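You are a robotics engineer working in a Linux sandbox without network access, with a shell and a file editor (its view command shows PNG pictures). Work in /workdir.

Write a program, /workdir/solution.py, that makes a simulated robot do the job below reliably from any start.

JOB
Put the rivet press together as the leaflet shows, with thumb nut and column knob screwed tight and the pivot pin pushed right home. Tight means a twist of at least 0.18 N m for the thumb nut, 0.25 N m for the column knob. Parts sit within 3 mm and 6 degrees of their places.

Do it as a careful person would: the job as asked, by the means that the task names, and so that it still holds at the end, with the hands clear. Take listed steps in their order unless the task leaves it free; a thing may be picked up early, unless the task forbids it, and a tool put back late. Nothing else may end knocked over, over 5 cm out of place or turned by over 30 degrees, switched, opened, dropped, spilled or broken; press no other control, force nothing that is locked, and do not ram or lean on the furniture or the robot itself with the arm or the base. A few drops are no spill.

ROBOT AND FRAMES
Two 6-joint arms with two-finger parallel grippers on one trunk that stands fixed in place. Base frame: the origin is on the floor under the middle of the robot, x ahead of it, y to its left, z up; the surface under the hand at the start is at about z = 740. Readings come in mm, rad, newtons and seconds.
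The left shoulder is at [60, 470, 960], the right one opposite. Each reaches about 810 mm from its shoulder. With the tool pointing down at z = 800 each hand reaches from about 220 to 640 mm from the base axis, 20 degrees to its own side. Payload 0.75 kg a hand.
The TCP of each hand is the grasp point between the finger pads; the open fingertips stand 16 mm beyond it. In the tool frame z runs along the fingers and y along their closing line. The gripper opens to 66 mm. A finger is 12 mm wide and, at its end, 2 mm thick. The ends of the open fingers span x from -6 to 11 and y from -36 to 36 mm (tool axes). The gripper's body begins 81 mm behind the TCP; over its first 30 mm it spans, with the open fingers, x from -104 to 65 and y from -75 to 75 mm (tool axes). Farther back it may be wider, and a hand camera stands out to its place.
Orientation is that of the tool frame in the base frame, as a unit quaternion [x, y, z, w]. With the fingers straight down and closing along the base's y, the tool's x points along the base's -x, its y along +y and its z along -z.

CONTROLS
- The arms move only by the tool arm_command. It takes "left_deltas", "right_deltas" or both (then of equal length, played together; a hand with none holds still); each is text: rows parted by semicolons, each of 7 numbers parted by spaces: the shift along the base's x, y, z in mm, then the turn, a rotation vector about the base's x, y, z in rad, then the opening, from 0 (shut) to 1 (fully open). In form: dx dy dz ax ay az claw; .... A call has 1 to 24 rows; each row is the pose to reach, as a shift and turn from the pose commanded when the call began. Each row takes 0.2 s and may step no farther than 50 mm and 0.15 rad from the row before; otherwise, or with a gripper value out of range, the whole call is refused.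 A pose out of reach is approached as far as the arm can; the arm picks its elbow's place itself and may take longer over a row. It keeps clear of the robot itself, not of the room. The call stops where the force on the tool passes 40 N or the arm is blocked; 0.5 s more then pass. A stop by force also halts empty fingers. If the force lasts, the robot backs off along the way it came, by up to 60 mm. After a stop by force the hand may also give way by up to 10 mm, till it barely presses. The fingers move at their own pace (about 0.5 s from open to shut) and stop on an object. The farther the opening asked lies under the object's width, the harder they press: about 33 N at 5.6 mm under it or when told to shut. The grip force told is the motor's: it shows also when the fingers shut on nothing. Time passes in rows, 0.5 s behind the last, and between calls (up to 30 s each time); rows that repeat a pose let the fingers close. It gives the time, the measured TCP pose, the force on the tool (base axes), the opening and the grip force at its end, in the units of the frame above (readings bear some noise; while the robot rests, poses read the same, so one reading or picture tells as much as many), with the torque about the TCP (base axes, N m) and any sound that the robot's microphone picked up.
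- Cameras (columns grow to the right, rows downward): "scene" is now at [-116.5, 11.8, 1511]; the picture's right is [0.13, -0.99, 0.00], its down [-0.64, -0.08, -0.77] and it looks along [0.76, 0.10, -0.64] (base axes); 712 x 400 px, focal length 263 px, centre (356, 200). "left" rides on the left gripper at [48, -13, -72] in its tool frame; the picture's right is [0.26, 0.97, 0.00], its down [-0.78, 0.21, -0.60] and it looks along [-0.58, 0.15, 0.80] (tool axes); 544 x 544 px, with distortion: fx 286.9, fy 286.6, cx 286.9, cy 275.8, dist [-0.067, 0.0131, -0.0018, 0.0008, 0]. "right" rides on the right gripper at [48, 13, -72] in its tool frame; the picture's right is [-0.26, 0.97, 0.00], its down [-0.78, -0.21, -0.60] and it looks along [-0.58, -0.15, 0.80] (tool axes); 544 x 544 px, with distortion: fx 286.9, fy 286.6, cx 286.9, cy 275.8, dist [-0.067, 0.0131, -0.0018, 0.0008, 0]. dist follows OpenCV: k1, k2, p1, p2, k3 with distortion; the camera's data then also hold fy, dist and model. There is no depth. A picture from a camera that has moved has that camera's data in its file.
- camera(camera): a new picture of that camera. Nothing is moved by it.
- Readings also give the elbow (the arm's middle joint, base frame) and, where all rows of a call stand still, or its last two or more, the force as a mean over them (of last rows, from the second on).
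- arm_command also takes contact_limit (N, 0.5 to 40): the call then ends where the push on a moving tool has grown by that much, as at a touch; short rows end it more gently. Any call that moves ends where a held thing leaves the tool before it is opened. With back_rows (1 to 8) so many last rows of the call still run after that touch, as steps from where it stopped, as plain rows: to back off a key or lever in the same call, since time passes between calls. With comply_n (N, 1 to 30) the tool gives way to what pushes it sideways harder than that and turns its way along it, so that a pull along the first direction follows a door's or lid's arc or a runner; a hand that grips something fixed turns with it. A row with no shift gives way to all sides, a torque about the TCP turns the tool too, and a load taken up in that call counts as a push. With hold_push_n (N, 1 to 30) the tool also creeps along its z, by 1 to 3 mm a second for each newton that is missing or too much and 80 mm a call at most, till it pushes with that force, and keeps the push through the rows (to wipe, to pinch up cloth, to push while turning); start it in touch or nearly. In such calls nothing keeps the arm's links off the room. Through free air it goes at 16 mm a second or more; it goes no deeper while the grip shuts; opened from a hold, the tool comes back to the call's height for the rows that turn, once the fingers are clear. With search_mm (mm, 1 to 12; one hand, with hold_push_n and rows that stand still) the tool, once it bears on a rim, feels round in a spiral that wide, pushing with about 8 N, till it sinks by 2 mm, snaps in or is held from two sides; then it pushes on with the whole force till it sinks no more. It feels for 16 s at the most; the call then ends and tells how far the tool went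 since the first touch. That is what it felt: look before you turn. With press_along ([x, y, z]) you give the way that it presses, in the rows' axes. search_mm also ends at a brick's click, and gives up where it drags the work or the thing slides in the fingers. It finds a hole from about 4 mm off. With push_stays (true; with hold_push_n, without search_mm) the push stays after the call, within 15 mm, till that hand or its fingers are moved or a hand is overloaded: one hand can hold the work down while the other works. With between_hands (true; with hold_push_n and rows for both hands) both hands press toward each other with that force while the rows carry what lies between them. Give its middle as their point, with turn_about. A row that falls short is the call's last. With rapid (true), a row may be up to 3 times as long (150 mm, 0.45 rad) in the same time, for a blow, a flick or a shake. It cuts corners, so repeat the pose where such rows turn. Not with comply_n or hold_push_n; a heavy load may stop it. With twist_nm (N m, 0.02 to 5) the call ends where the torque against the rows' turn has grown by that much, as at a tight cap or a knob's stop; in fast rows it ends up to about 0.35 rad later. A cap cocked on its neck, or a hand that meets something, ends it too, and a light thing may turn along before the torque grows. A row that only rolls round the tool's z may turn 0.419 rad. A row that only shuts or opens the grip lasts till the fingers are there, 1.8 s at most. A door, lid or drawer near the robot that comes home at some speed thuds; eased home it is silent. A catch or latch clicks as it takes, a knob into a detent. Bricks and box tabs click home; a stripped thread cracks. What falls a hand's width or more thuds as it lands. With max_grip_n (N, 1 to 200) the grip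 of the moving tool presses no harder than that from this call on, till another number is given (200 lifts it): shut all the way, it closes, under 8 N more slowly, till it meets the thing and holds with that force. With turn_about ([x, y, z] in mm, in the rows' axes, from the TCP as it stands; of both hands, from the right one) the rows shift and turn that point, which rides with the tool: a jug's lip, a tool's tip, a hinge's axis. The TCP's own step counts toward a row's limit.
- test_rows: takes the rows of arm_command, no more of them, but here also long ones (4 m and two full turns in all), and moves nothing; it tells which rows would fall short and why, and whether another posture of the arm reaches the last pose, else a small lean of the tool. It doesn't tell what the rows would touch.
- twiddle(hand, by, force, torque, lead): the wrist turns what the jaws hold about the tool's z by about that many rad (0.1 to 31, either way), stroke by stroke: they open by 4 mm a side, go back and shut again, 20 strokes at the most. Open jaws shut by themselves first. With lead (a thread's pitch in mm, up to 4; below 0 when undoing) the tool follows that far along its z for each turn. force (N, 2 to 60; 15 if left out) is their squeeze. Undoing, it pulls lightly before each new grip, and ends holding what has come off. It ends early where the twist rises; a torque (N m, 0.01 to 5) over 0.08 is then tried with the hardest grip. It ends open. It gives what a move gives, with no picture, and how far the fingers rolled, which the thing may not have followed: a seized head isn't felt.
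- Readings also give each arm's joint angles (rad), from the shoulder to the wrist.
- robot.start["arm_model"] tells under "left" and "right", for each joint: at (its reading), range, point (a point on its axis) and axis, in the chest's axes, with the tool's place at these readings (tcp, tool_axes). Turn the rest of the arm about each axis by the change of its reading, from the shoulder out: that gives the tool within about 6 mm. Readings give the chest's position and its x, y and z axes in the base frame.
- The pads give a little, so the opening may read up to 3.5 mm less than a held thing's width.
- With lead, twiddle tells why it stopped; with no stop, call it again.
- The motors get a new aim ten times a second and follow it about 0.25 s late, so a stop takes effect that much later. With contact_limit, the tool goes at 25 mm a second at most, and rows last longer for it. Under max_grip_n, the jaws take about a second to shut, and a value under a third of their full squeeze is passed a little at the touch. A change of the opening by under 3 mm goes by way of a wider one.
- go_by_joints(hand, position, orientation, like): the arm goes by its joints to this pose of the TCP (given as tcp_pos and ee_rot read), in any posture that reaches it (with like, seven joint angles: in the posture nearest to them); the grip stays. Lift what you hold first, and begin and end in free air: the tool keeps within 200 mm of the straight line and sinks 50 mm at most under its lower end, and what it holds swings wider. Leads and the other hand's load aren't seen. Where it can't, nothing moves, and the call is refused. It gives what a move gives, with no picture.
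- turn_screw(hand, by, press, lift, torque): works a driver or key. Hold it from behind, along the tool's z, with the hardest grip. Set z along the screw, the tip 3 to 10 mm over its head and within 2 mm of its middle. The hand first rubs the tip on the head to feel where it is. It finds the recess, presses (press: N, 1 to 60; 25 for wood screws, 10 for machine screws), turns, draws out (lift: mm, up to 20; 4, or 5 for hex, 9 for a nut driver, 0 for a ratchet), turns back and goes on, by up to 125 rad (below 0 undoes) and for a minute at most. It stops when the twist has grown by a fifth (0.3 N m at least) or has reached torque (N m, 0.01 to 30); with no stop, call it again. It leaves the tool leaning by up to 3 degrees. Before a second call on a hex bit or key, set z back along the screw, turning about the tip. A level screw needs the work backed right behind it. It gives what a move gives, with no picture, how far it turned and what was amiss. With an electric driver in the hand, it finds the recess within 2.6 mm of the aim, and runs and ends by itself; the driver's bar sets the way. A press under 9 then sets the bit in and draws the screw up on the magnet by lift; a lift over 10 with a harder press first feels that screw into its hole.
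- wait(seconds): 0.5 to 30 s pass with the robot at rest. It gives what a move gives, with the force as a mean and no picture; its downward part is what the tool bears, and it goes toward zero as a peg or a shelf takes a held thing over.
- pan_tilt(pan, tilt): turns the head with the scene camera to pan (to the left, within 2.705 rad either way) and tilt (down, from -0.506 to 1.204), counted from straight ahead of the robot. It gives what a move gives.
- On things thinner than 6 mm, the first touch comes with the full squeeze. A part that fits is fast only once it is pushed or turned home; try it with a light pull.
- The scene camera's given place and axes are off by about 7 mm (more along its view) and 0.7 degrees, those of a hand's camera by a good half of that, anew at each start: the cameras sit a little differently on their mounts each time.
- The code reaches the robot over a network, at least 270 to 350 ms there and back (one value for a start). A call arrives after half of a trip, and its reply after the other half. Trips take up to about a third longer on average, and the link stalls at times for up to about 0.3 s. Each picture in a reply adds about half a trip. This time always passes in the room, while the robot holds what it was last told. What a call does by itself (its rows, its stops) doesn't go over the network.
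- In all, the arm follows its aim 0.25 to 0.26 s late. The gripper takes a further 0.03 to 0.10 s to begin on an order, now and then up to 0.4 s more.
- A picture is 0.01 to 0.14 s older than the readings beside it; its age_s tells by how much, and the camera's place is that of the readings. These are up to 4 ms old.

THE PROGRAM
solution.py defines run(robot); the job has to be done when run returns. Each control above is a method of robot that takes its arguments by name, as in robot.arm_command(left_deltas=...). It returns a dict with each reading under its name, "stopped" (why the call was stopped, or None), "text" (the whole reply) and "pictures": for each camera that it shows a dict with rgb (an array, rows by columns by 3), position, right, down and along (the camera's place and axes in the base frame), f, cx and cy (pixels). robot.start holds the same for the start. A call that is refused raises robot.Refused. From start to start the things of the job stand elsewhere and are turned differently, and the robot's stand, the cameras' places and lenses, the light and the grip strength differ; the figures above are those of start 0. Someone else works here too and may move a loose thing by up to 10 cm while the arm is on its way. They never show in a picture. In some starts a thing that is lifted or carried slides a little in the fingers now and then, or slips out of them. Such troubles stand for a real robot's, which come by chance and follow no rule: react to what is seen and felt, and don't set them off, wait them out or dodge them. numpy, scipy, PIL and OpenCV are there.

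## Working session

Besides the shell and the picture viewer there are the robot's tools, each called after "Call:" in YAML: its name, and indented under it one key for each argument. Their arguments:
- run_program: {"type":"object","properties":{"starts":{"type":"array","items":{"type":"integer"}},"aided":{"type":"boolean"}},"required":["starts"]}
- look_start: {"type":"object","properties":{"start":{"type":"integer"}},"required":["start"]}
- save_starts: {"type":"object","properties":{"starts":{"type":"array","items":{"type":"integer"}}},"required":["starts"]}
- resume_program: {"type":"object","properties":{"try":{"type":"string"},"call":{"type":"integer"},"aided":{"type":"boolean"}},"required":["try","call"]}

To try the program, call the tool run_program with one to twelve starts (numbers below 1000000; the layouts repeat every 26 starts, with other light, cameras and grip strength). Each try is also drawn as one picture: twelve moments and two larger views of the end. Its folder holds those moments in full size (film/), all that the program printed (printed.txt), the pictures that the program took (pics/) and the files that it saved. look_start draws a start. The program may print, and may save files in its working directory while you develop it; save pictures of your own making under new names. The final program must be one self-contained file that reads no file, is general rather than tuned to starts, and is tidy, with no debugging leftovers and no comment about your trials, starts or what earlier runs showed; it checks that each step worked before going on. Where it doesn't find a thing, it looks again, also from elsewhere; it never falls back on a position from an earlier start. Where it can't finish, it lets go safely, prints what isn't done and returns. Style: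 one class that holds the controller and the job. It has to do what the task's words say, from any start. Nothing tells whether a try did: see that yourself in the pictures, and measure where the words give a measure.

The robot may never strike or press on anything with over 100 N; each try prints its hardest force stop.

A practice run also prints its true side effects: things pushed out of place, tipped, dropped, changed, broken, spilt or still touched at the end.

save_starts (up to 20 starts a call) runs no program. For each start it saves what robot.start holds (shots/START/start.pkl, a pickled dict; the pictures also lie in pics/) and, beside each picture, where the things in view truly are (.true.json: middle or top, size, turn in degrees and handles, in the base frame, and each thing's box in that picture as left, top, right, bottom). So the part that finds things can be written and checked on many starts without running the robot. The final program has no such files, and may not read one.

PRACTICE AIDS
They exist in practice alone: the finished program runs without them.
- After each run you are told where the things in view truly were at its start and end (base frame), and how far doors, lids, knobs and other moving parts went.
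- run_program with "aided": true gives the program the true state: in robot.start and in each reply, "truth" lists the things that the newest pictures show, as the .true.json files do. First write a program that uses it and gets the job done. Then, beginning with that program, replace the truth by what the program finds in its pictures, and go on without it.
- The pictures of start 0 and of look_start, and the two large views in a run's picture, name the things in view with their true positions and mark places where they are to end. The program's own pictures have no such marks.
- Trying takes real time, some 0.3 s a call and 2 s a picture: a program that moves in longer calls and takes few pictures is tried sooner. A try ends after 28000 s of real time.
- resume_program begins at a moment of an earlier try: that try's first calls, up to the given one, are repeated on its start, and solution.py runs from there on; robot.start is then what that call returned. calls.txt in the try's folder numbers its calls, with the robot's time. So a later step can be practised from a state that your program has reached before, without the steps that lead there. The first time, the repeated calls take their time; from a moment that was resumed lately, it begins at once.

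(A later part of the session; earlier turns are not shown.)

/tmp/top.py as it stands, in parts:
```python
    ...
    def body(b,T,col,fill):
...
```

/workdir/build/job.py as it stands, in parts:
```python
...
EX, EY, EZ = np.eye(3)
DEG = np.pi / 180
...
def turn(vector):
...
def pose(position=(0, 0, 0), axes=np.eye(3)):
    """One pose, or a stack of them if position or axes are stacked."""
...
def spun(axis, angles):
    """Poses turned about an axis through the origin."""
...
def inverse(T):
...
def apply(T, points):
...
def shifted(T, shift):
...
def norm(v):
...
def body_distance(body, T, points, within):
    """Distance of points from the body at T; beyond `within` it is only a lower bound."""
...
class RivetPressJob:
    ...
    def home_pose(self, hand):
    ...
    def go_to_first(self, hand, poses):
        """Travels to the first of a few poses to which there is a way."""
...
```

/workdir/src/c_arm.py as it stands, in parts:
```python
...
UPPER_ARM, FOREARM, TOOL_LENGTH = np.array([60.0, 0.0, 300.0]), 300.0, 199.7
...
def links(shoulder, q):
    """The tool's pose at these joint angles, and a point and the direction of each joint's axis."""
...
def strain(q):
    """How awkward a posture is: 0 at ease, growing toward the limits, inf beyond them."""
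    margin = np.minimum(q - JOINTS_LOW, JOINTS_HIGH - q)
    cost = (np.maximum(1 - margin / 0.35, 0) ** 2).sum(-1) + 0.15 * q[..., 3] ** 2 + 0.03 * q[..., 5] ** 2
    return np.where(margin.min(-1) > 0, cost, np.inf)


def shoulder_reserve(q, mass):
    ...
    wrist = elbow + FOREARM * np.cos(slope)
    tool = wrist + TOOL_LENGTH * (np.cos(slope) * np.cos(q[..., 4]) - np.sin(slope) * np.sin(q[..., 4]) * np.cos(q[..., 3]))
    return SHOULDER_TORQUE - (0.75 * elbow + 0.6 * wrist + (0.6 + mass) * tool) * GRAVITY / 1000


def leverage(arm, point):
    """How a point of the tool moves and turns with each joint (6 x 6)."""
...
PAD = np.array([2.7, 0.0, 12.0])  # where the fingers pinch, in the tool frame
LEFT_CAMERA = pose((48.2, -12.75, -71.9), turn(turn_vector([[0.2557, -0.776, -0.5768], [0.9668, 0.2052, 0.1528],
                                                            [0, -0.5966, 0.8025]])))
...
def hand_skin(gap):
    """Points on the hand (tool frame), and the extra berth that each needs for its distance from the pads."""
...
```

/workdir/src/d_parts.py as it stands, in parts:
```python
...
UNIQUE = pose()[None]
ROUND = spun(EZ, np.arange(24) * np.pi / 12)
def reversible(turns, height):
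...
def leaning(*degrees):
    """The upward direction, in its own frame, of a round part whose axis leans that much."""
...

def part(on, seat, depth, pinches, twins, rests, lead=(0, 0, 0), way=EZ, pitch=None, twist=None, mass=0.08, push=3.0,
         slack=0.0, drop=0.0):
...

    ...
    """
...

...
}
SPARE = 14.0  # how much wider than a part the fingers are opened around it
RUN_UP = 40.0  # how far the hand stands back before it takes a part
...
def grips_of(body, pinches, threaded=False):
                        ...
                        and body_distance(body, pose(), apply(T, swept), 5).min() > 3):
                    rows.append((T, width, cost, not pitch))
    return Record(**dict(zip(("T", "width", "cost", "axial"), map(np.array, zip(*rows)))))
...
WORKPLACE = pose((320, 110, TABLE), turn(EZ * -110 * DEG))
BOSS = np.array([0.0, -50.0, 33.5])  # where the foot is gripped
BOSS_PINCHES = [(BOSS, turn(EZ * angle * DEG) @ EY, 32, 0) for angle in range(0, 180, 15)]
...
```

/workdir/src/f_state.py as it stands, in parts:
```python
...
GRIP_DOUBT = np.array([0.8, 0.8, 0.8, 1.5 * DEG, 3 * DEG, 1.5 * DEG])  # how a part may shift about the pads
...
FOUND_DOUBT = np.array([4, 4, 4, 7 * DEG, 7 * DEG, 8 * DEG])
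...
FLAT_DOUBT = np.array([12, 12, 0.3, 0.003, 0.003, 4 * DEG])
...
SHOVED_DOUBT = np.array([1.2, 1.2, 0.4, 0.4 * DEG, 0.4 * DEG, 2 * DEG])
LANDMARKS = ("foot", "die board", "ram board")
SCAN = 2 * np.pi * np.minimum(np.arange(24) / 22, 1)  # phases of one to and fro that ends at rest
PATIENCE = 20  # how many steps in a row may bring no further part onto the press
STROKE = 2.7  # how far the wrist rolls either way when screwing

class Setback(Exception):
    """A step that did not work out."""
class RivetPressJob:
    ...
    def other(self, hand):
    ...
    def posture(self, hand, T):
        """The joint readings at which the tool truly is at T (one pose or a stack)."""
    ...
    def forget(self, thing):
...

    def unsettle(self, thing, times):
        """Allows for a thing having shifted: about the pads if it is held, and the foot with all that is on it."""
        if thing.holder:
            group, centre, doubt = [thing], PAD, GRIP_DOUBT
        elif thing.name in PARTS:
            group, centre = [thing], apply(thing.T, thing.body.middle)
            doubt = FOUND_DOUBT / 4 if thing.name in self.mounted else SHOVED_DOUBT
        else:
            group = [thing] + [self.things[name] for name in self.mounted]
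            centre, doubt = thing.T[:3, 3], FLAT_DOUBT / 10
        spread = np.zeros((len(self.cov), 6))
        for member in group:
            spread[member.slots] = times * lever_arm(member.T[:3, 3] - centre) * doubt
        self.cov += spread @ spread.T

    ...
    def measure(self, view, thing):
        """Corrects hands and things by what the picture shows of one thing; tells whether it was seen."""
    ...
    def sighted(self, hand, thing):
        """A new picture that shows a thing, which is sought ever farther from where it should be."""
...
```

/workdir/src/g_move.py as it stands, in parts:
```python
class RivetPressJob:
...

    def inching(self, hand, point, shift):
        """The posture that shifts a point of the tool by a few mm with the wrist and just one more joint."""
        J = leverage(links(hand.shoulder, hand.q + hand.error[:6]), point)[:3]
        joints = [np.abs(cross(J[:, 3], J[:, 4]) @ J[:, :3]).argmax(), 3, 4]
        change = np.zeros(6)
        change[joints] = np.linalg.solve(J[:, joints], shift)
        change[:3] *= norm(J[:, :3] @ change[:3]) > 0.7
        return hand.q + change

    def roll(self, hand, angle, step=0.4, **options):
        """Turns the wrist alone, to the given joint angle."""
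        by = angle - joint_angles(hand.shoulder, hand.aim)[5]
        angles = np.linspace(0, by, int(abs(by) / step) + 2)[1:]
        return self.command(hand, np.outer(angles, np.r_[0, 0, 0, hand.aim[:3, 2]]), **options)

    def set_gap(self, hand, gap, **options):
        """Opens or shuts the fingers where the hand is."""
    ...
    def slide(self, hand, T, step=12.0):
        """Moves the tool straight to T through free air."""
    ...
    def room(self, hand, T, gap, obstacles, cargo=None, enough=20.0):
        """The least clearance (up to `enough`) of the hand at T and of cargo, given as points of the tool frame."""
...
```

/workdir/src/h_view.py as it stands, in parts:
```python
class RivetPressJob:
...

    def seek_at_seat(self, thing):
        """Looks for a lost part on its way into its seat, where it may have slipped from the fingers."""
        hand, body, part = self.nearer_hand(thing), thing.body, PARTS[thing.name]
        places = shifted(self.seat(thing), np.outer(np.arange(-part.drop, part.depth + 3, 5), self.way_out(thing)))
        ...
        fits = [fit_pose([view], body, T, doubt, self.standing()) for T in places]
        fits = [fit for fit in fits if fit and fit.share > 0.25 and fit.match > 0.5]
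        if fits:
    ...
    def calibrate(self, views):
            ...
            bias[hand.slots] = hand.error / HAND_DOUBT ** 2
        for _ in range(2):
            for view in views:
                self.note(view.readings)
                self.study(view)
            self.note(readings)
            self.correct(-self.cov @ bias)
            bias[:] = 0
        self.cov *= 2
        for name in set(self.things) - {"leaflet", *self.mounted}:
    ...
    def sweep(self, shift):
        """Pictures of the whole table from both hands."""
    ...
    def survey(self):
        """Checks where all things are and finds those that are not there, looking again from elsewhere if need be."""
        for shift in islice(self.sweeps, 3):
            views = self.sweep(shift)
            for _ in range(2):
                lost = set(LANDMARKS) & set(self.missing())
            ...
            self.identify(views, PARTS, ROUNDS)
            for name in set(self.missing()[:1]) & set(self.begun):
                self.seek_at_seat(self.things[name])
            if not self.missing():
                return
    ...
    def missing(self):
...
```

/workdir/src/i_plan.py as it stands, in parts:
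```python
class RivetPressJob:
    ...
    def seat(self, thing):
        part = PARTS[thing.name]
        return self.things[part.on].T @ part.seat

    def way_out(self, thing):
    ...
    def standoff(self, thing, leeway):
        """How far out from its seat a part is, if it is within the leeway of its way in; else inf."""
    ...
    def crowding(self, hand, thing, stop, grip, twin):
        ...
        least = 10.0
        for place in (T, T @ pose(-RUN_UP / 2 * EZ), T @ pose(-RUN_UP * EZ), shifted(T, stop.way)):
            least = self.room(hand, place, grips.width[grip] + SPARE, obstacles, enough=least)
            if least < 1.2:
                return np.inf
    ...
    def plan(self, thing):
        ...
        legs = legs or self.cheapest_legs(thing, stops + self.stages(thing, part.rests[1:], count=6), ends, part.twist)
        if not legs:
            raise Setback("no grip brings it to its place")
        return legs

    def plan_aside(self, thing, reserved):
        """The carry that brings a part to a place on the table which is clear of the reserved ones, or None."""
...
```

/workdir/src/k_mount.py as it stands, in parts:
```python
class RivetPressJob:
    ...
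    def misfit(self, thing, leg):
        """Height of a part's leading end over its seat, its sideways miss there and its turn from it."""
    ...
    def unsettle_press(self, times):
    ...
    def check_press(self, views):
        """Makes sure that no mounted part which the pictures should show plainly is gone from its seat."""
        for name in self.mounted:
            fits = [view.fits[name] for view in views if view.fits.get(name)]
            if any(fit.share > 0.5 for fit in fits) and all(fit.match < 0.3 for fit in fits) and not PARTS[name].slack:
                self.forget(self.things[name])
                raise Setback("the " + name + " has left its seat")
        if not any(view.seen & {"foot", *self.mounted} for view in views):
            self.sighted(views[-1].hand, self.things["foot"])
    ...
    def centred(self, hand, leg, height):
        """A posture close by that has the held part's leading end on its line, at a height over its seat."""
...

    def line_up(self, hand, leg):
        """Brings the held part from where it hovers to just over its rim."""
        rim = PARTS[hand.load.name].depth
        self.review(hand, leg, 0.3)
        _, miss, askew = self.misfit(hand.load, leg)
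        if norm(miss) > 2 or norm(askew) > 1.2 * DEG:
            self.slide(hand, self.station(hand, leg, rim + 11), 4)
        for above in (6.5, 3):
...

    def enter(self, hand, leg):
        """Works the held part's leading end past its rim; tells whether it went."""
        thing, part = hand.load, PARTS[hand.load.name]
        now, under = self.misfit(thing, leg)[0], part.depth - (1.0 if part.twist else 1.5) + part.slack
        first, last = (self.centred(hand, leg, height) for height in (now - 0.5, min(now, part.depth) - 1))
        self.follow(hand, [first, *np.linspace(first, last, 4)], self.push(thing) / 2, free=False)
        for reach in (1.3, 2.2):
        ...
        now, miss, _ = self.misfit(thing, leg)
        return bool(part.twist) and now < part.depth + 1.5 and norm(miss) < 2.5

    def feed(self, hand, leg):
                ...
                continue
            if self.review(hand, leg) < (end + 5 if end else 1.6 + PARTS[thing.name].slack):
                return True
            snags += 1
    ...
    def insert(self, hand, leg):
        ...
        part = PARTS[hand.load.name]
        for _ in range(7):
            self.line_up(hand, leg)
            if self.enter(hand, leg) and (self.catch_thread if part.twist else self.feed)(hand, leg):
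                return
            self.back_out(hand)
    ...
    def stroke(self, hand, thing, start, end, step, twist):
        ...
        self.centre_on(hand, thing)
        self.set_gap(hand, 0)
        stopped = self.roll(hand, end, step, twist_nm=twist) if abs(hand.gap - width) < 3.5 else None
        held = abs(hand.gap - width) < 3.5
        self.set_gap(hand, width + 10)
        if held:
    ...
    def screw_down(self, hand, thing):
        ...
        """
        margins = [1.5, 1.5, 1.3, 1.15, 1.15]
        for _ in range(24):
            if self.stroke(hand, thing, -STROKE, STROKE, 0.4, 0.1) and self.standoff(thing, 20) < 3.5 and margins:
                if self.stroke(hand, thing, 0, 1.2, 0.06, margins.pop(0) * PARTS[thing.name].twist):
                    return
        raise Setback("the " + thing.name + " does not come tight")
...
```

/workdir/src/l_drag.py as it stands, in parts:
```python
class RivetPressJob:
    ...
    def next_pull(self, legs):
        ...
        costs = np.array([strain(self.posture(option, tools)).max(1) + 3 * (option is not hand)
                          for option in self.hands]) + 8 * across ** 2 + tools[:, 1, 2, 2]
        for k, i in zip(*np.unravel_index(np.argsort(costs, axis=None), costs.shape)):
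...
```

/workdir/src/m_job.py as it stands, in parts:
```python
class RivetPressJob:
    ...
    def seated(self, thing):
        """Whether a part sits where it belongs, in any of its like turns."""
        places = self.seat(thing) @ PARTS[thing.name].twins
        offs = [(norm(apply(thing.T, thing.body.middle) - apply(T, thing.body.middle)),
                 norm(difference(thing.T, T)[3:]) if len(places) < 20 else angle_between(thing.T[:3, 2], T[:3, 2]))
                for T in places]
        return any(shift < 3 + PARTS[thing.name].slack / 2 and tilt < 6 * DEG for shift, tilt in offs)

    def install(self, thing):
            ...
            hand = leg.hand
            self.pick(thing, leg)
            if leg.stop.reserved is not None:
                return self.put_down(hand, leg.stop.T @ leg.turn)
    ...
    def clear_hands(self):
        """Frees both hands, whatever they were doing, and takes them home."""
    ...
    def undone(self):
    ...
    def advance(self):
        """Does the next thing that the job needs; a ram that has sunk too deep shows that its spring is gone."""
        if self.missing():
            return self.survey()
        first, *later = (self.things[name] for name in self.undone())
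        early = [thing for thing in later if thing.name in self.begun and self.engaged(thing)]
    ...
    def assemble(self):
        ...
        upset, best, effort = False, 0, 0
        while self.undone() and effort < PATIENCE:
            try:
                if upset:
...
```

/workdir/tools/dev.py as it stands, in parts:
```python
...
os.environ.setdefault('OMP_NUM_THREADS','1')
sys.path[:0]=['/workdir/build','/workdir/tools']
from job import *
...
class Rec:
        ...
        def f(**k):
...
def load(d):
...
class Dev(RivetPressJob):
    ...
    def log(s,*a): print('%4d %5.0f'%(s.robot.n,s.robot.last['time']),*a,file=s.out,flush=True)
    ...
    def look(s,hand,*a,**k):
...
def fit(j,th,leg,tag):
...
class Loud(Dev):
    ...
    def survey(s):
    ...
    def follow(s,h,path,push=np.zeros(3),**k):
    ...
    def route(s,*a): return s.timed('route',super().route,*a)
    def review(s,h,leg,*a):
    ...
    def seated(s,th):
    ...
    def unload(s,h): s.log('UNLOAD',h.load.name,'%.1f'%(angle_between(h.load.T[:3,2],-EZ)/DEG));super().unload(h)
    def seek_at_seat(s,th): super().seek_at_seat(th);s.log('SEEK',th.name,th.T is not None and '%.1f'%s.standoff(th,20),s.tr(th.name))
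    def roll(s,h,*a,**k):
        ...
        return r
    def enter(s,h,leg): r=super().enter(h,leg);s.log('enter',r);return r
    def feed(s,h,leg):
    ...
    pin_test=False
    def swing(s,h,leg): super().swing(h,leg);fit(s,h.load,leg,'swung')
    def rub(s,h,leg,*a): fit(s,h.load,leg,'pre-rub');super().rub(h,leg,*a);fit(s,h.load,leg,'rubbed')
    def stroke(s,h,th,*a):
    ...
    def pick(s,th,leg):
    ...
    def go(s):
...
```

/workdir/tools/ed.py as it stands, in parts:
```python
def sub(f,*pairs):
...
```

```bash
cd /workdir; cat tools/ed.py; cat > /tmp/e1.py <<'EOF'
import sys;sys.path[:0]=['/workdir/tools']
from ed import *
sub('src/c_arm.py','''    cost = (np.maximum(1 - margin / 0.35, 0) ** 2).sum(-1) + 0.15 * q[..., 3] ** 2 + 0.03 * q[..., 5] ** 2
''','''    cost = (np.maximum(1 - margin / 0.35, 0) ** 2).sum(-1) + 0.15 * q[..., 3] ** 2 + 0.03 * q[..., 5] ** 2
    cost = cost + 48 * np.maximum(0.75 - q[..., 2], 0) ** 2
''','''    tool = wrist + TOOL_LENGTH * (np.cos(slope) * np.cos(q[..., 4]) - np.sin(slope) * np.sin(q[..., 4]) * np.cos(q[..., 3]))
''','''    outward = np.cos(slope) * np.cos(q[..., 4]) - np.sin(slope) * np.sin(q[..., 4]) * np.cos(q[..., 3])
    tool = wrist + TOOL_LENGTH * outward
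''')
span('src/d_parts.py','def part(on, seat','SPARE = 14.0','''def part(on, seat, rims, home, pinches, twins, rests, lead=(0, 0, 0), way=EZ, pitch=None, twist=None, mass=0.08,
         push=3.0, slack=0.0, drop=0.0):
    """A part's seat on another, how far out along `way` its point `lead` meets rims, its pinches and its rests.

    Within `home` of its seat it may be let go, and a grip may be planned that lets it go `drop` over it. A pinch is
    (point, closing axis, width, cost); a rest is the part's own direction that points up. `slack` is how far the
    pictures may mistake its height.
    """
    return Record(on=on, seat=seat, rims=rims, depth=rims[0], home=home, pinches=pinches, twins=twins, rests=rests,
                  lead=lead, way=way, pitch=pitch, twist=twist, mass=mass, push=push, slack=slack, drop=drop)


# The parts in the order of the leaflet.
PARTS = {
    "die": part("foot", pose((0, -50, 26)), [14], 8, [((0, 0, 22.5), EX, 22, 0), ((0, 0, 5), EX, 11.6, 1)], ROUND,
                leaning(0, 90, 180)),
    "guide": part("foot", pose((0, -8, 24)), [16], 3,
                  [((0, -11, 22), EY, 6, 0.8), ((0, -11, 22), EX, 44, 0), ((0, -11, 7), EX, 44, 1.5),
                   ((0, -6, 24), EX, 44, 3), ((0, 6, 4), EZ, 8, 1)],
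                  UNIQUE, [EZ, EY, -EY], lead=(42, 3, 0)),
    "thumb nut": part("foot", pose((42, -5, 32)), [8], 3.5, [((0, 0, 30), EX, 26.5, 0), ((0, 0, 12), EX, 14, 1)],
                      ROUND, leaning(0, 75, 90, 180), pitch=1.0, twist=0.18),
    "spacer": part("foot", pose((0, 55, 24)), [92], 10, [((0, 0, 48), EX, 36, 0), ((0, 0, 34), EX, 36, 0.2)],
                   reversible(ROUND[::6], 64), [EZ, EX], mass=0.15),
    "head": part("foot", pose((0, 2.5, 88)), [28], 6, [((0, -7, 52), EX, 32, 0), ((0, -15.3, 48), EY, 32.8, 1)],
                 UNIQUE, [EZ, EX, -EX], lead=(0, 52.5, 0), mass=0.46),
    "knob": part("foot", pose((0, 55, 121)), [10], 3.5, [((0, 0, 22), EX, 37.3, 0)], ROUND, leaning(0, 75, 90, 180),
                 pitch=1.25, twist=0.25),
    "spring": part("head", pose((0, -52.5, 32)), [3], 4.1, [((0, 0, 17), EX, 21, 0)], reversible(ROUND, 26.5),
                   leaning(0, 90), slack=2.5),
    "ram": part("head", pose((0, -52.5, -19)), [77, 51], 33, [((0, 0, 85), EX, 24.5, 0), ((0, 0, 62), EX, 13.8, 0.5)],
                ROUND, leaning(0, 86, 180), mass=0.13, drop=26.0),
    "lever": part("head", pose((0, -86.3, 63.3)), [24], 3, [((0, 30, 18), EX, 13.6, 0)], UNIQUE, [EZ, EX, -EX],
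                  lead=(0, 71, 0)),
    "pin": part("head", pose((-22, -15.3, 75.3), turn(EY * np.pi / 2)), [38], 1.6, [((0, 0, 47), EX, 17.4, 0)],
                ROUND, leaning(90, 83, 180), way=EX, push=7.0),
}
''')
sub('src/d_parts.py','rows.append((T, width, cost, not pitch))','rows.append((T, width, float(cost), not pitch))')
sub('src/f_state.py','''LANDMARKS = (''','''SWIVEL_DOUBT = np.array([0.6, 0.6, 1, 1.2 * DEG, 1.2 * DEG, 6 * DEG])  # the head has play on its column
LANDMARKS = (''')
span('src/f_state.py','    def unsettle(self, thing, times):','        spread = np.zeros((len(self.cov), 6))','''    def unsettle(self, thing, times):
        """Allows for a thing having shifted with all that is on it; if it is held, about the pads."""
        group = [thing] + [self.things[name] for name in self.mounted if thing.name in ("foot", PARTS[name].on)]
        if thing.holder:
            centre, doubt = PAD, GRIP_DOUBT
        elif thing.name not in PARTS:
            centre, doubt = thing.T[:3, 3], FLAT_DOUBT / 10
        elif thing.name not in self.mounted:
            centre, doubt = apply(thing.T, thing.body.middle), SHOVED_DOUBT
        elif thing.name == "head":
            centre, doubt = apply(thing.T, PARTS["head"].lead), SWIVEL_DOUBT
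        else:
            centre, doubt = apply(thing.T, thing.body.middle), FOUND_DOUBT / 4
''')
sub('src/f_state.py','''        for member in group:
''','''        for member in (member for member in group if member.T is not None):
''')
span('src/g_move.py','    def inching(self','    def roll(self','''    def inching(self, hand, point, shift):
        """The posture that shifts a point of the tool by a few mm, with the wrist and just one more joint.

        Where that would turn the tool too much, all joints take part.
        """
        J = leverage(links(hand.shoulder, hand.q + hand.error[:6]), point)
        shift_and_roll, change = np.vstack([J[:3], J[3:, 5] @ J[3:]]), np.zeros(6)
        joints = max(([k, 3, 4, 5] for k in range(3)), key=lambda some: abs(np.linalg.det(shift_and_roll[:, some])))
        change[joints] = np.linalg.solve(shift_and_roll[:, joints], np.r_[shift, 0])
        change[:3] *= norm(J[:3, :3] @ change[:3]) > 0.7
        if norm(J[3:] @ change) > 2.5 * DEG:
            change = np.linalg.solve(J, np.r_[shift, 0, 0, 0])
        return hand.q + change

''')
span('src/h_view.py','    def seek_at_seat(self','        hand, body, part','''    def seek_at_seat(self, least):
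        """Looks for the first lost part on its way into its seat, where it may have slipped from the fingers."""
        if not set(self.missing()[:1]) & set(self.begun):
            return
        thing = self.things[self.missing()[0]]
''')
sub('src/h_view.py','fit.share > 0.25 and fit.match > 0.5]','fit.share > least / 2 and fit.match > least]',
'''        for shift in islice(self.sweeps, 3):
            views = self.sweep(shift)
''','''        for shift in islice(self.sweeps, 3):
            views = self.sweep(shift)
''','''            for name in set(self.missing()[:1]) & set(self.begun):
                self.seek_at_seat(self.things[name])
''','''            self.seek_at_seat(0.5)
''')
sub('src/i_plan.py','''        for place in (T, T @ pose(-RUN_UP / 2 * EZ), T @ pose(-RUN_UP * EZ), shifted(T, stop.way)):
            least = self.room(hand, place, grips.width[grip] + SPARE, obstacles, enough=least)
''','''        for place, spare in ((T, SPARE), (T, 0), (T @ pose(-RUN_UP / 2 * EZ), SPARE), (T @ pose(-RUN_UP * EZ), SPARE),
                             (shifted(T, stop.way), SPARE)):
            least = self.room(hand, place, grips.width[grip] + spare, obstacles, enough=least)
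''','''        if not legs:
            raise Setback("no grip brings it to its place")
''','''        if not legs:
            self.forget(thing)
            raise Setback("no grip brings the " + thing.name + " to its place")
''','''    def plan_aside(self''','''    def distrust(self, thing, grip, by):
        """Makes a grip dearer, along with those that meet the thing at the same height and slant."""
        grips = self.grips[thing.name]
        grips.cost += by * (np.abs(grips.T[:, 2] - grip[2]).max(1) < 0.01)

    def plan_aside(self''')
sub('src/j_handle.py','''        self.set_gap(hand, 0)
        if not width - 4 < hand.gap < width + 3:
            self.unsettle(thing, 3)
''','''        for _ in range(2):
            if norm(apply(thing.T @ grip, PAD) - apply(self.tool(hand), PAD)) > 2.5:
                self.slide(hand, thing.T @ grip, 3)
        self.set_gap(hand, 0)
        if not width - 4 < hand.gap < width + 3:
            self.unsettle(thing, 3)
            self.distrust(thing, grip, 1.0)
''')
sub('src/l_drag.py','+ 8 * across ** 2 + tools[:, 1, 2, 2]','+ 8 * across ** 2 + tools[:, 1, 2, 2] + grips.cost',
'''** 1.5
            outline''','''** 1.5
            cost += LEFT_TOLL * (bosses[-1, -1].imag > 0)
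            outline''')
sub('src/d_parts.py','BOSS = np.array','LEFT_TOLL = 2.0  # the workplace on the right is the handier one\nBOSS = np.array')
sub('src/k_mount.py','''        for name in self.mounted:
            fits = [view.fits[name] for view in views if view.fits.get(name)]
            if any(fit.share > 0.5 for fit in fits) and all(fit.match < 0.3 for fit in fits) and not PARTS[name].slack:
                self.forget(self.things[name])
                raise Setback("the " + name + " has left its seat")
''','''        for thing in (self.things[name] for name in self.mounted if not PARTS[name].slack):
            fits = [view.fits[thing.name] for view in views if view.fits.get(thing.name)]
            if any(fit.share > 0.5 for fit in fits) and all(fit.match < 0.3 for fit in fits):
                self.unsettle(thing, 1)
                if not (any([self.measure(view, thing) for view in views]) and self.seated(thing)):
                    self.forget(thing)
                    raise Setback("the " + thing.name + " has left its seat")
''','''    def line_up(self, hand, leg):
        """Brings the held part from where it hovers to just over its rim."""
        rim = PARTS[hand.load.name].depth
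        self.review(hand, leg, 0.3)
        _, miss, askew = self.misfit(hand.load, leg)
        if norm(miss) > 2 or norm(askew) > 1.2 * DEG:
''','''    def line_up(self, hand, leg, rim):
        """Brings the held part to just over a rim."""
        self.review(hand, leg, 0.3)
        height, miss, askew = self.misfit(hand.load, leg)
        if height > rim + 16 or norm(miss) > 2 or norm(askew) > 1.2 * DEG:
''','''    def enter(self, hand, leg):
        """Works the held part's leading end past its rim; tells whether it went."""
        thing, part = hand.load, PARTS[hand.load.name]
        now, under = self.misfit(thing, leg)[0], part.depth - (1.0 if part.twist else 1.5) + part.slack
        first, last = (self.centred(hand, leg, height) for height in (now - 0.5, min(now, part.depth) - 1))
''','''    def enter(self, hand, leg, rim):
        """Works the held part's leading end past a rim; tells whether it went."""
        thing, part = hand.load, PARTS[hand.load.name]
        self.line_up(hand, leg, rim)
        now, under = self.misfit(thing, leg)[0], rim - (1.0 if part.twist else 1.5) + part.slack
        first, last = (self.centred(hand, leg, height) for height in (now - 0.5, min(now, rim) - 1))
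''','now < part.depth + 1.5 and norm(miss) < 2.5','now < rim + 1.5 and norm(miss) < 2.5',
'''            if self.review(hand, leg) < (end + 5 if end else 1.6 + PARTS[thing.name].slack):
''','''            if self.review(hand, leg) < PARTS[thing.name].home:
''','''        for _ in range(7):
            self.line_up(hand, leg)
            if self.enter(hand, leg) and (self.catch_thread if part.twist else self.feed)(hand, leg):
''','''        finish = self.catch_thread if part.twist else self.feed
        for _ in range(7):
            if all(self.enter(hand, leg, rim) for rim in part.rims) and finish(hand, leg):
''','''        margins = [1.5, 1.5, 1.3, 1.15, 1.15]
        for _ in range(24):
            if self.stroke(hand, thing, -STROKE, STROKE, 0.4, 0.1) and self.standoff(thing, 20) < 3.5 and margins:
                if self.stroke(hand, thing, 0, 1.2, 0.06, margins.pop(0) * PARTS[thing.name].twist):
''','''        part, margins = PARTS[thing.name], [1.5, 1.5, 1.3, 1.15, 1.15]
        for _ in range(24):
            if self.stroke(hand, thing, -STROKE, STROKE, 0.4, 0.1) and self.standoff(thing, 20) < part.home and margins:
                if self.stroke(hand, thing, 0, 1.2, 0.06, margins.pop(0) * part.twist):
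''')
sub('src/m_job.py','''        return any(shift < 3 + PARTS[thing.name].slack / 2 and tilt < 6 * DEG for shift, tilt in offs)
''','''        return (any(shift < 3 + part.slack / 2 and tilt < 6 * DEG for shift, tilt in offs)
                and self.standoff(thing, 20) < part.home + 0.4)
''','''        places = self.seat(thing) @ PARTS[thing.name].twins
''','''        part = PARTS[thing.name]
        places = self.seat(thing) @ part.twins
''','''            self.pick(thing, leg)
            if leg.stop.reserved''','''            self.distrust(thing, leg.grip, 0.3)
            self.pick(thing, leg)
            if leg.stop.reserved''','''        if self.missing():
            return self.survey()
''','''        self.seek_at_seat(0.6)
        if self.missing():
            return self.survey()
''')
sub('tools/dev.py',"def seek_at_seat(s,th): super().seek_at_seat(th);s.log(","def seek_at_seat(s,least):\n        if not set(s.missing()[:1])&set(s.begun): return\n        th=s.things[s.missing()[0]];super().seek_at_seat(least);s.log(",
"def enter(s,h,leg): r=super().enter(h,leg);s.log('enter',r);return r","def enter(s,h,leg,rim): r=super().enter(h,leg,rim);s.log('enter',rim,r);return r")
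EOF
cp -r src /tmp/src_ctx10; python3 /tmp/e1.py && python3 tools/build.py && python3 tools/lint.py; cat /tmp/p2.py
```

```text
def sub(f,*pairs):
    f='/workdir/'+f;s=open(f).read()
    for a,b in zip(pairs[::2],pairs[1::2]):
        assert s.count(a)==1,(f,a,s.count(a))
        s=s.replace(a,b)
    open(f,'w').write(s)
def span(f,start,end,new):
    f='/workdir/'+f;s=open(f).read();a=s.index(start);b=s.index(end,a+1) if end else len(s)
    open(f,'w').write(s[:a]+new+s[b:])
2289 lines
unused local seen in outline
unused local T in sights_at
unused local weights in skin_of
unused local gap in finger_frames
unused local tool in hand_solids
unused local gap in camera_mount
unused local along in camera_mount
unused local wide in grips_of
unused local tint in paint_volume
unused local layer in paint_volume
unused local volume in likely_poses
unused local probe in likely_poses
unused local without in standing
unused local random in route
unused local least in seek_at_seat
unused local view in seek_at_seat
unused local heading in lambda
unused local breadth in identify
unused local volume in identify
unused local cost in stages
unused local way in plan
unused local hand in next_pull
unused local swept in bring_foot
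unused {'zs', 'ys', 'solid'}
unknown attrs set() unused methods {'nearness', 'assemble', 'weak', 'refined', 'worth', '__init__', 'sights_at', 'cost'}
long 820     "wood": [(-0.15, 0, -0.04, 1.6), (0.37, 0.07, 0.1, 0.6)]
long 821     "teal": [(-0.45, -0.6, 0.23, 0.8), (0.35, 0.16, 0.05, 0.
long 822     "orange": [(-0.2, 0.32, -0.33, 1.4), (0.3, 0.08, 0.18, 0
long 823     "black": [(-0.65, -0.18, 0.26, 1.3), (0.4, 0.06, 0.06, 0
import sys;sys.path[:0]=['/workdir/tools','/tmp']
from d1 import *
def sim(n,W):
    j=detected(n);job.WORKPLACE=W
    legs,crowd=j.drag_way([]);swept=[(BODIES["foot"], T) for _, leg in legs for T in leg[::2]];o=[]
    for th in crowd:
        l=j.plan_aside(th,swept)
        if l: th.T=l.stop.T@l.turn
    j.things['foot'].T=legs[-1][1][-1];o=['drag %.0f/%d'%(j.debug[0],len(crowd))];tot=0
    for k in PARTS:
        th=j.things[k];t0=time.time()
        try: L=j.plan(th);l=L[-1];T=l.stop.T@l.turn@l.grip;o.append('%s %s%.0f/%.0f'%(k[:3],''.join(l.hand.name[0] for l in L),L[0].cost,angle_between(T[:3,2],-l.stop.way)/DEG));tot+=L[0].cost
        except Setback as e: o.append(k+' FAIL')
        th.T=j.seat(th)
    print('%2d'%(n-26),'%.0f'%tot,' '.join(o),flush=True)
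W=pose((320,105,740),turn(EZ*-110*DEG)) if sys.argv[1]=='L' else pose((320,-115,740),turn(EZ*-70*DEG))
for n in sys.argv[2:]: sim(int(n)+26,W)
```

```bash
cd /workdir; cat /tmp/q11.py; ls runs | tail -14; ls runs/045_start52/; tail -5 runs/045_start52/out.txt | cut -c1-200; tail -12 runs/045_start52/calls.txt | cut -c1-100
```

```text
import sys;sys.path[:0]=["/workdir/tools"]
from dev import *
for s in (52,53,54,56,58,59,60,61):
    L=load('runs/045_start%d'%s);tr={};hist=[]
    marks={}
    for l in open('runs/045_start%d/out.txt'%s):
        w=l.split()
        if w[2:3]==['SEATED']: marks[int(w[0])]=w[3]
    for i,(n,k,r) in enumerate(L):
        for t in r.get('truth',[]):
            if t['name'] in NAMES: tr[NAMES[t['name']]]=t
        if marks.get(i) in('head','knob','ram','lever','pin'): hist.append('%s %d'%(marks[i],tr['head']['yaw']-tr['foot']['yaw']))
    f=tr['foot'];R=turn(EZ*f['yaw']*DEG)
    print(s,hist,' '.join('%s %s'%(k[:5],(R.T@(np.array(tr[k]['centre'])-f['centre']))[:2]) for k in('head','ram','lever','pin','spring','guide')))
print(L[-1][2]['truth'][:2])
044_start50
044_start51
045_start52
045_start53
045_start54
045_start55
045_start56
045_start57
045_start58
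045_start59
045_start60
045_start61
045_start62
045_start63
calls.txt
cp_die.pkl
cp_die_done.pkl
cp_guide.pkl
cp_guide_done.pkl
cp_head.pkl
cp_head_done.pkl
cp_knob.pkl
cp_knob_done.pkl
cp_lever.pkl
cp_lever_done.pkl
cp_pin.pkl
cp_pin_done.pkl
cp_pin_in.pkl
cp_ram.pkl
cp_ram_done.pkl
cp_sb172.pkl
cp_sb419.pkl
cp_sb473.pkl
cp_sb691.pkl
cp_spacer.pkl
cp_spacer_done.pkl
cp_spring.pkl
cp_spring_done.pkl
cp_survey170.pkl
cp_survey205.pkl
cp_survey39.pkl
cp_thumbnut.pkl
cp_thumbnut_done.pkl
film
film.png
log.pkl
out.txt
pics
printed.txt
solution.py
views
1029  2114 look l [-0.0 0.1 0.0 | -0.0 -0.0 -0.0] lever:0.79/0.5 foot:0.62/0.8 head:0.67/0.8 ram:0.77/0.3 guide:0.77/0.5 dieboa:0.64/0.5 pin:0.74/1.6 spacer:0.58/1.8 spring:0.84/0.9 die:0.74/0.8
1030  2114 look r [-0.4 -0.6 -0.2 | -0.0 0.0 -0.1] head:0.75/2.2 lever:0.83/0.8 !foot:0.61/1.0 ram:0.86/0.9 guide:0.84/1.0 pin:0.77/1.9 spacer:0.74/2.6 thumbn:0.70/1.0 spring:0.65/0.7 die:0.82/1.6 kno
1030  2114 SEATED pin [0.0 -0.2 0.0 | -14.8 -58.0 0.2] [305.0, 115.0] z[890.0, 914.0] y165.0 t90
1030  2114 CHECKPOINT pin_done call 1030
1033  2126 END ['die', 'guide', 'thumb nut', 'spacer', 'head', 'knob', 'spring', 'ram', 'lever', 'pin'] cpu 201 real 3141
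1022 2104.9 s camera
1023 2107.0 s arm_command
1024 2107.4 s camera
1025 2108.3 s camera
1026 2109.9 s arm_command
1027 2111.4 s arm_command
1028 2113.8 s arm_command
1029 2114.1 s camera
1030 2115.1 s camera
1031 2118.1 s arm_command
1032 2121.4 s arm_command
1033 2125.9 s arm_command
```

```bash
cd /workdir; cat > /tmp/e2.py <<'EOF'
import sys;sys.path[:0]=['/workdir/tools']
from ed import *
s=open('src/k_mount.py').read()
s+='''
    # ------------------------------------------------------------ setting the head straight

    def swivel(self):
        """How far the ram's bore stands to the side of the die."""
        head = self.things["head"]
        return apply(inverse(self.seat(head)) @ head.T, PARTS["ram"].seat[:3, 3])[0]

    def poking(self, hand, side):
        """Tool poses, the easiest first, that have the shut fingertips just off one side of the head's nose."""
        heading, dip, roll = np.mgrid[-30:31:30, 25:66:10, 0:360:30].reshape(3, -1) * DEG
        poses = (self.things["head"].T @ pose((side * 28, -55, 19)) @ spun(EZ, heading)
                 @ spun(EY, -side * (np.pi / 2 + dip)) @ spun(EZ, roll) @ pose(-FINGERTIP))
        costs = strain(self.posture(hand, poses)) + heading ** 2 + (dip - 0.7) ** 2
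        obstacles = self.obstacles(hand)
        for i in np.argsort(costs)[:np.isfinite(costs).sum()]:
            ahead = shifted(poses[i], -10 * side * self.things["head"].T[:3, 0])
            if (self.room(hand, poses[i], 0, obstacles) > 5
                    and self.room(hand, ahead, 0, self.obstacles(hand, self.things["head"])) > 8):
                yield poses[i]

    def straighten(self):
        """Nudges the head, which the push on the pin swivels within its play, back over the die."""
        head, side = self.things["head"], np.sign(self.swivel())
        hand, inward = self.hands[int(side > 0)], -side * head.T[:3, 0]
        self.clear_hands()
        hand.opening = 0
        self.go_to_first(hand, (shifted(T, -25 * inward) for T in self.poking(hand, side)))
        away = self.tool(hand)
        poised = shifted(away, 25 * inward)
        self.watch(hand, apply(head.T, np.mgrid[-19:20:38, -74:-20:13, -40:41:20].reshape(3, -1).T), [poised])
        self.sighted(hand, head)
        self.slide(hand, poised, 5)
        for push in range(9):
            self.unsettle_press(0.2)
            self.check_press([self.look(self.other(hand)), self.look(hand)])
            if side * self.swivel() < STRAIGHT / 2:
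                break
            air = body_distance(head.body, head.T, apply(self.tool(hand), hand_skin(0)[0]), 20).min()
            way = air - 1 if air > 3 else max(air, 0) + min(side * self.swivel(), 1.5)
            q = self.inching(hand, apply(self.tool(hand), FINGERTIP), way * inward)
            self.follow(hand, np.linspace(hand.q, q, 4)[1:], 0.7 * max(push - 2, 0) * inward, free=False)
        self.slide(hand, away, 5)
        self.unsettle_press(0.2)
        self.check_press([self.look(self.other(hand)), self.look(hand)])
'''
open('src/k_mount.py','w').write(s)
sub('src/c_arm.py','LEFT_CAMERA = pose(','FINGERTIP = np.array([2.7, 0.0, 16.5])\nLEFT_CAMERA = pose(')
sub('src/f_state.py','STROKE = 2.7','STRAIGHT = 1.3  # how far the ram may be left to the side of the die\nSTROKE = 2.7')
sub('src/m_job.py','''        first, *later = (self''','''        if not self.undone():
            return self.straighten()
        first, *later = (self''','''        while self.undone() and effort < PATIENCE:
''','''        while effort < (PATIENCE if self.undone() else 4 if self.missing() or abs(self.swivel()) > STRAIGHT else 0):
''')
sub('tools/dev.py',"    def swing(s,h,leg)","""    def true_swivel(s):
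        tr=s.robot.truth;f=tr['foot'];R=turn(EZ*f['yaw']*DEG)
        return ' '.join('%s %s'%(k[:5],(R.T@(np.array(tr[k]['centre'])-f['centre']))[:2]) for k in('head','ram','lever','pin'))+' knob y%s'%tr['knob']['yaw'] if tr else ''
    def swivel(s):
        r=super().swivel()
        if r!=getattr(s,'sw',None): s.log('swivel %.1f'%r,s.true_swivel(),'F',s.hands[0].force);s.sw=r
        return r
    def swing(s,h,leg)""")
sub('tools/dev.py',"tr=s.robot.truth;f=tr['foot'];R","tr=s.robot.truth\n        if not tr: return ''\n        f=tr['foot'];R")
EOF
python3 /tmp/e2.py && python3 tools/build.py && python3 tools/lint.py | grep -v "unused local"; cat > /tmp/s1.py <<'EOF'
import sys;sys.path[:0]=['/workdir/tools']
from dev import *
for s in (52,53,54,56,58,59,60,61):
    j=cold('045_start%d/cp_pin_done.pkl'%s);head=j.things['head']
    for h in j.hands: h.q=j.posture(h,j.home_pose(h))
    o=[]
    for side in (-1,1):
        h=j.hands[int(side>0)];h.opening=0;t=time.time()
        P=list(islice(j.poking(h,side),2));T=P[0];L=inverse(head.T)@T
        air=body_distance(head.body, head.T, apply(T, hand_skin(0)[0]), 20).min()
        o.append('z%s x%s q%s air %.1f route %s %.0fs'%(L[:3,2],L[:3,0],j.posture(h,T),air,bool(j.route(h,j.posture(h,shifted(T,25*side*head.T[:3,0])))),time.time()-t))
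    print(s,'sw %.1f'%j.swivel(),j.things['foot'].T[:2,3],*o,sep=' | ')
EOF
python3 /tmp/s1.py; python3 /tmp/q11.py | cut -c1-200 | head -8
```

```text
2338 lines
unused {'solid', 'ys', 'zs'}
unknown attrs set() unused methods {'__init__', 'weak', 'worth', 'assemble', 'nearness', 'sights_at', 'cost', 'refined'}
long 821     "wood": [(-0.15, 0, -0.04, 1.6), (0.37, 0.07, 0.1, 0.6)]
long 822     "teal": [(-0.45, -0.6, 0.23, 0.8), (0.35, 0.16, 0.05, 0.
long 823     "orange": [(-0.2, 0.32, -0.33, 1.4), (0.3, 0.08, 0.18, 0
long 824     "black": [(-0.65, -0.18, 0.26, 1.3), (0.4, 0.06, 0.06, 0
52 | sw -2.5 | [329.3 115.9] | z[ 0.6 -0.  -0.8] x[ 0. -1. -0.] q[-0.6  0.2  2.2 -1.   0.8  0.3] air 9.2 route True 0s | z[-0.6 -0.  -0.8] x[ 0.4 -0.9 -0.3] q[1.2 0.6 1.4 0.1 0.5 0.8] air 8.0 route True 0s
53 | sw -2.6 | [322.7 106. ] | z[ 0.8  0.  -0.6] x[-0. -1.  0.] q[-0.5  0.4  2.2 -1.3  1.1  0.8] air 10.0 route True 0s | z[-0.6 -0.  -0.8] x[ 0.  1. -0.] q[ 1.2  0.6  1.5 -0.1  0.5 -1.4] air 9.2 route True 0s
54 | sw -3.5 | [ 319.9 -112.9] | z[ 0.6  0.  -0.8] x[-0.4 -0.9 -0.3] q[-1.2  0.6  1.5 -0.2  0.4 -0.8] air 8.0 route True 0s | z[-0.7 -0.  -0.7] x[-0.4 -0.9  0.4] q[ 0.6  0.2  2.3  1.2  0.8 -0.2] air 8.3 route True 0s
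56 | sw -2.9 | [318.3 108.5] | z[ 0.6  0.  -0.8] x[-0. -1. -0.] q[-0.6  0.2  2.1 -0.9  0.8  0.4] air 9.2 route True 0s | z[-0.6 -0.  -0.8] x[ 0.4 -0.9 -0.3] q[ 1.3  0.6  1.4 -0.2  0.4  1.3] air 8.0 route True 0s
58 | sw -3.2 | [325.6 112.6] | z[ 0.8 -0.  -0.6] x[ 0. -1.  0.] q[-0.5  0.3  2.3 -1.3  0.9  0.9] air 10.0 route True 0s | z[-0.6  0.  -0.8] x[ 0.4 -0.9 -0.3] q[1.2 0.6 1.4 0.2 0.5 0.8] air 8.0 route True 0s
59 | sw -3.1 | [ 324.6 -118.6] | z[ 0.6  0.  -0.8] x[-0.4 -0.9 -0.3] q[-1.2  0.6  1.5 -0.2  0.5 -0.6] air 8.0 route True 0s | z[-0.6 -0.  -0.8] x[-0. -1. -0.] q[ 0.7  0.2  2.3  1.   0.6 -0.3] air 9.2 route True 0s
60 | sw -2.0 | [ 325.4 -120.5] | z[ 0.6 -0.4 -0.7] x[-0.1 -0.9  0.4] q[-1.   0.7  1.4 -1.   0.8 -0.5] air 9.0 route True 0s | z[-0.6  0.  -0.8] x[ 0. -1.  0.] q[ 0.7  0.2  2.3  1.   0.6 -0.2] air 9.2 route True 0s
61 | sw -2.7 | [304.5 129.2] | z[ 0.7 -0.  -0.7] x[ 0. -1.  0.] q[-0.5  0.2  2.2 -1.   1.   0.7] air 10.0 route True 0s | z[-0.7  0.  -0.7] x[ 0.4  0.9 -0.4] q[ 1.4  0.7  1.5 -0.7  0.2 -0.2] air 8.3 route True 0s
52 ['head 0', 'knob -1', 'ram -1', 'lever -1', 'pin -2'] head [-1.4  1.7] ram [ -3.1 -48.9] lever [ -4.4 -83.1] pin [  3.1 -13.6] sprin [ -2.8 -49.9] guide [-0.4 -7.3]
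53 ['head 0', 'knob 0', 'ram -1', 'lever -1', 'pin -1'] head [-0.7  1.9] ram [ -2.6 -49.6] lever [ -3.1 -83.2] pin [  4.3 -13.4] sprin [ -2.6 -49.6] guide [-0.2 -7.6]
54 ['head 0', 'knob 0', 'ram -1', 'lever -1', 'pin -2'] head [-1.4  2.5] ram [ -3.6 -48.9] lever [ -4.1 -83.1] pin [  2.5 -13.2] sprin [ -3.6 -48.9] guide [-0.  -7.3]
56 ['head 0', 'knob 0', 'ram -1', 'lever -1', 'pin -1'] head [-1.7  1.5] ram [ -3.2 -51.3] lever [ -3.4 -84. ] pin [  2.7 -14.1] sprin [ -4.1 -51.7] guide [-0.6 -8.9]
58 ['head 0', 'knob -1', 'ram -2', 'lever -2', 'pin -2'] head [-1.4  1.7] ram [ -2.5 -50.6] lever [ -3.7 -83.6] pin [  3.9 -13.5] sprin [ -2.3 -51.6] guide [-0.3 -8.2]
59 ['head 0', 'knob 0', 'ram -1', 'lever -1', 'pin -2'] head [-0.8  1.2] ram [ -2.9 -51.4] lever [ -3.1 -84. ] pin [  3.4 -13.9] sprin [ -2.7 -50.4] guide [ 0.2 -9.2]
60 ['head 0', 'knob -1', 'ram -1', 'lever -1', 'pin -1'] head [-1.7  2.3] ram [ -2.9 -49.1] lever [ -2.6 -83.4] pin [  3.1 -13.6] sprin [ -4.  -49.9] guide [-1.  -6.9]
61 ['head 0', 'knob -1', 'ram 0', 'lever -1', 'pin -2'] head [-2.2  2.3] ram [ -3.2 -50. ] lever [ -5. -84.] pin [  3.2 -14. ] sprin [ -4.1 -50.4] guide [-0.7 -8. ]
```

```bash
cd /workdir; (python3 /tmp/p2.py R 0 1 3 4 5 8 9 11 13 > /tmp/o1.txt 2>&1 &  python3 /tmp/p2.py R 14 17 19 20 22 24 25 12 > /tmp/o2.txt 2>&1; wait); cat /tmp/o1.txt /tmp/o2.txt
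```

```text
 0 54 drag 156/0 die l3/0 gui lll15/0 thu l5/0 spa l5/40 hea r3/20 kno l4/0 spr r5/40 ram r3/10 lev r5/10 pin r6/40
 1 46 drag 167/2 die l3/0 gui l3/10 thu l4/0 spa l3/10 hea r6/50 kno lll11/0 spr l3/10 ram r3/10 lev r4/10 pin r6/40
 3 49 drag 165/1 die l3/0 gui l3/10 thu l6/0 spa l4/30 hea r3/20 kno lrr12/0 spr r3/10 ram r4/20 lev r5/0 pin r6/40
 4 56 drag 163/1 die l3/0 gui l3/10 thu l7/0 spa l3/30 hea l8/50 kno lrr10/0 spr r6/50 ram r4/20 lev r6/20 pin r6/40
 5 43 drag 155/0 die l4/20 gui l3/10 thu rr7/0 spa l3/10 hea r3/20 kno ll7/0 spr r3/10 ram r3/10 lev r4/10 pin r6/40
 8 45 drag 168/2 die l3/0 gui l3/0 thu rr6/0 spa l4/40 hea r3/0 kno rr8/0 spr r3/10 ram r4/20 lev r5/0 pin r6/40
 9 48 drag 172/1 die l3/0 gui r3/10 thu l6/0 spa l4/30 hea r3/10 kno lrr10/0 spr r4/40 ram r4/20 lev r5/0 pin r6/40
11 42 drag 169/2 die l3/0 gui l3/10 thu lr6/0 spa l3/10 hea r4/20 kno ll6/0 spr r3/10 ram r4/30 lev r5/10 pin r6/40
13 47 drag 157/0 die l4/10 gui l3/10 thu lr6/0 spa l5/40 hea r3/20 kno lr9/0 spr r3/10 ram r4/30 lev r5/0 pin r6/40
14 42 drag 162/1 die l3/0 gui l3/0 thu l5/0 spa l4/30 hea r4/10 kno ll7/0 spr r3/20 ram r3/10 lev r5/10 pin r6/40
17 42 drag 163/2 die l3/0 gui l3/10 thu lr5/0 spa l5/40 hea r4/30 kno l5/0 spr r3/10 ram r3/10 lev r4/10 pin r6/40
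19 49 drag 161/0 die l4/10 gui l3/0 thu l6/0 spa l3/30 hea r4/10 kno lrr12/0 spr r3/10 ram r4/10 lev r5/0 pin r6/40
20 43 drag 165/1 die l4/10 gui l3/10 thu l4/0 spa l4/50 hea r3/20 kno ll6/0 spr l3/20 ram l5/30 lev r5/10 pin r6/40
22 36 drag 159/2 die l3/0 gui l3/10 thu l5/0 spa l3/10 head FAIL kno ll7/0 spr r3/10 ram r3/10 lev r4/10 pin r6/40
24 48 drag 170/1 die l3/0 gui l3/10 thu llr13/0 spa l3/10 hea l5/40 kno l3/0 spr r3/10 ram l4/30 lev r5/10 pin r6/40
25 45 drag 176/3 die r3/0 gui l3/10 thu l6/0 spa l3/30 hea r3/20 kno lrr10/0 spr l3/10 ram r4/20 lev r5/0 pin r6/40
12 50 drag 166/2 die l5/20 gui l3/10 thu l7/0 spa l3/30 hea r4/10 kno lrr10/0 spr r3/10 ram r4/20 lev r5/0 pin r6/40
```

```bash
cd /workdir; sed -i "s/o=\['drag %.0f\/%d'%(j.debug\[0\],len(crowd))\]/o=['drag %.0f\/%d y%.0f'%(j.debug[0],len(crowd),j.things['foot'].T[1,3])]/" /tmp/p2.py; (python3 /tmp/p2.py L 12 13 14 15 16 17 18 > /tmp/o1.txt 2>&1 &  python3 /tmp/p2.py L 19 20 21 22 23 24 25 0 > /tmp/o2.txt 2>&1; wait); cat /tmp/o1.txt /tmp/o2.txt
```

```text
12 44 drag 11/2 y-106 die l5/30 gui l5/30 thu lr5/0 spa l4/40 hea r3/10 kno lr5/0 spr r3/10 ram r3/0 lev r4/0 pin r6/40
13 47 drag 2/0 y-101 die l4/30 gui l5/30 thu lr5/0 spa lr6/10 hea r3/10 kno lr6/0 spr r3/10 ram r4/30 lev r4/0 pin r6/40
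14 47 drag 4/0 y105 die l3/0 gui l3/0 thu l3/0 spa l4/30 hea l4/20 kno ll5/0 spr r5/40 ram r6/50 lev rl8/0 pin r6/40
15 51 drag 6/0 y113 die l3/0 gui l4/10 thu l3/0 spa l3/0 hea r7/50 kno ll5/0 spr r5/40 ram r6/50 lev rl8/0 pin r6/40
16 49 drag 9/1 y99 die l3/0 gui l3/10 thu ll5/0 spa l3/0 hea rl8/30 kno ll6/0 spr l3/10 ram r6/50 lev rl8/0 pin r6/40
17 52 drag 13/2 y104 die l3/0 gui l3/10 thu ll5/0 spa l5/50 hea rr10/40 kno l4/0 spr l3/20 ram r6/50 lev rl8/0 pin r6/40
18 45 drag 4/0 y-103 die l5/30 gui lr5/10 thu lr5/0 spa l3/30 hea r3/10 kno lr5/0 spr r3/20 ram r5/40 lev r4/0 pin r6/40
19 48 drag 4/0 y-97 die l4/30 gui l5/30 thu lr5/0 spa l3/30 hea r3/10 kno lrr10/0 spr r3/10 ram r3/0 lev r4/0 pin r6/40
20 53 drag 15/1 y-104 die l4/30 gui l5/30 thu lr5/0 spa lr6/10 hea r3/0 kno lr6/0 spr l6/50 ram l7/40 lev r5/10 pin r6/40
21 42 drag 10/1 y-107 die l5/30 gui l5/30 thu lr5/0 spa l4/40 hea r3/0 kno lr5/0 spr r3/10 ram r3/10 lev r4/0 pin r5/30
22 45 drag 6/1 y116 die l3/0 gui l3/10 thu l3/0 spa l3/0 hea l5/10 kno ll5/0 spr r5/40 ram r6/40 lev rl8/0 pin r6/40
23 50 drag 5/0 y-101 die l5/30 gui l7/40 thu lr5/0 spa l4/40 hea r7/40 kno lr5/0 spr r3/10 ram r4/20 lev r4/0 pin r6/40
24 58 drag 17/1 y-105 die l5/30 gui l5/30 thu llr12/0 spa l3/30 hea r7/50 kno lr6/0 spr r3/10 ram l7/40 lev r5/10 pin r6/40
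25 41 drag 20/2 y-112 die r3/0 gui l5/30 thu lr6/0 spa r3/10 hea r3/10 kno lr6/0 spr r3/20 ram r3/10 lev r4/0 pin r5/30
 0 64 drag 5/0 y110 die l3/0 gui lrll21/0 thu l3/0 spa l5/40 hea l4/30 kno l3/0 spr r6/40 ram r6/50 lev rl8/0 pin r6/40
```

```bash
cd /workdir; cat > solution.py <<'EOF'
import sys;sys.path[:0]=['/workdir/tools']
from dev import *
def run(robot):
    j=Loud(robot);j.limit=6000;j.max_sb=8;j.go()
EOF
rm -f /tmp/STOP; df -h /workdir | tail -1; du -sh runs
```

```text
/dev/vda        252G  6.6G   75G   9% /
4.6G	runs
```

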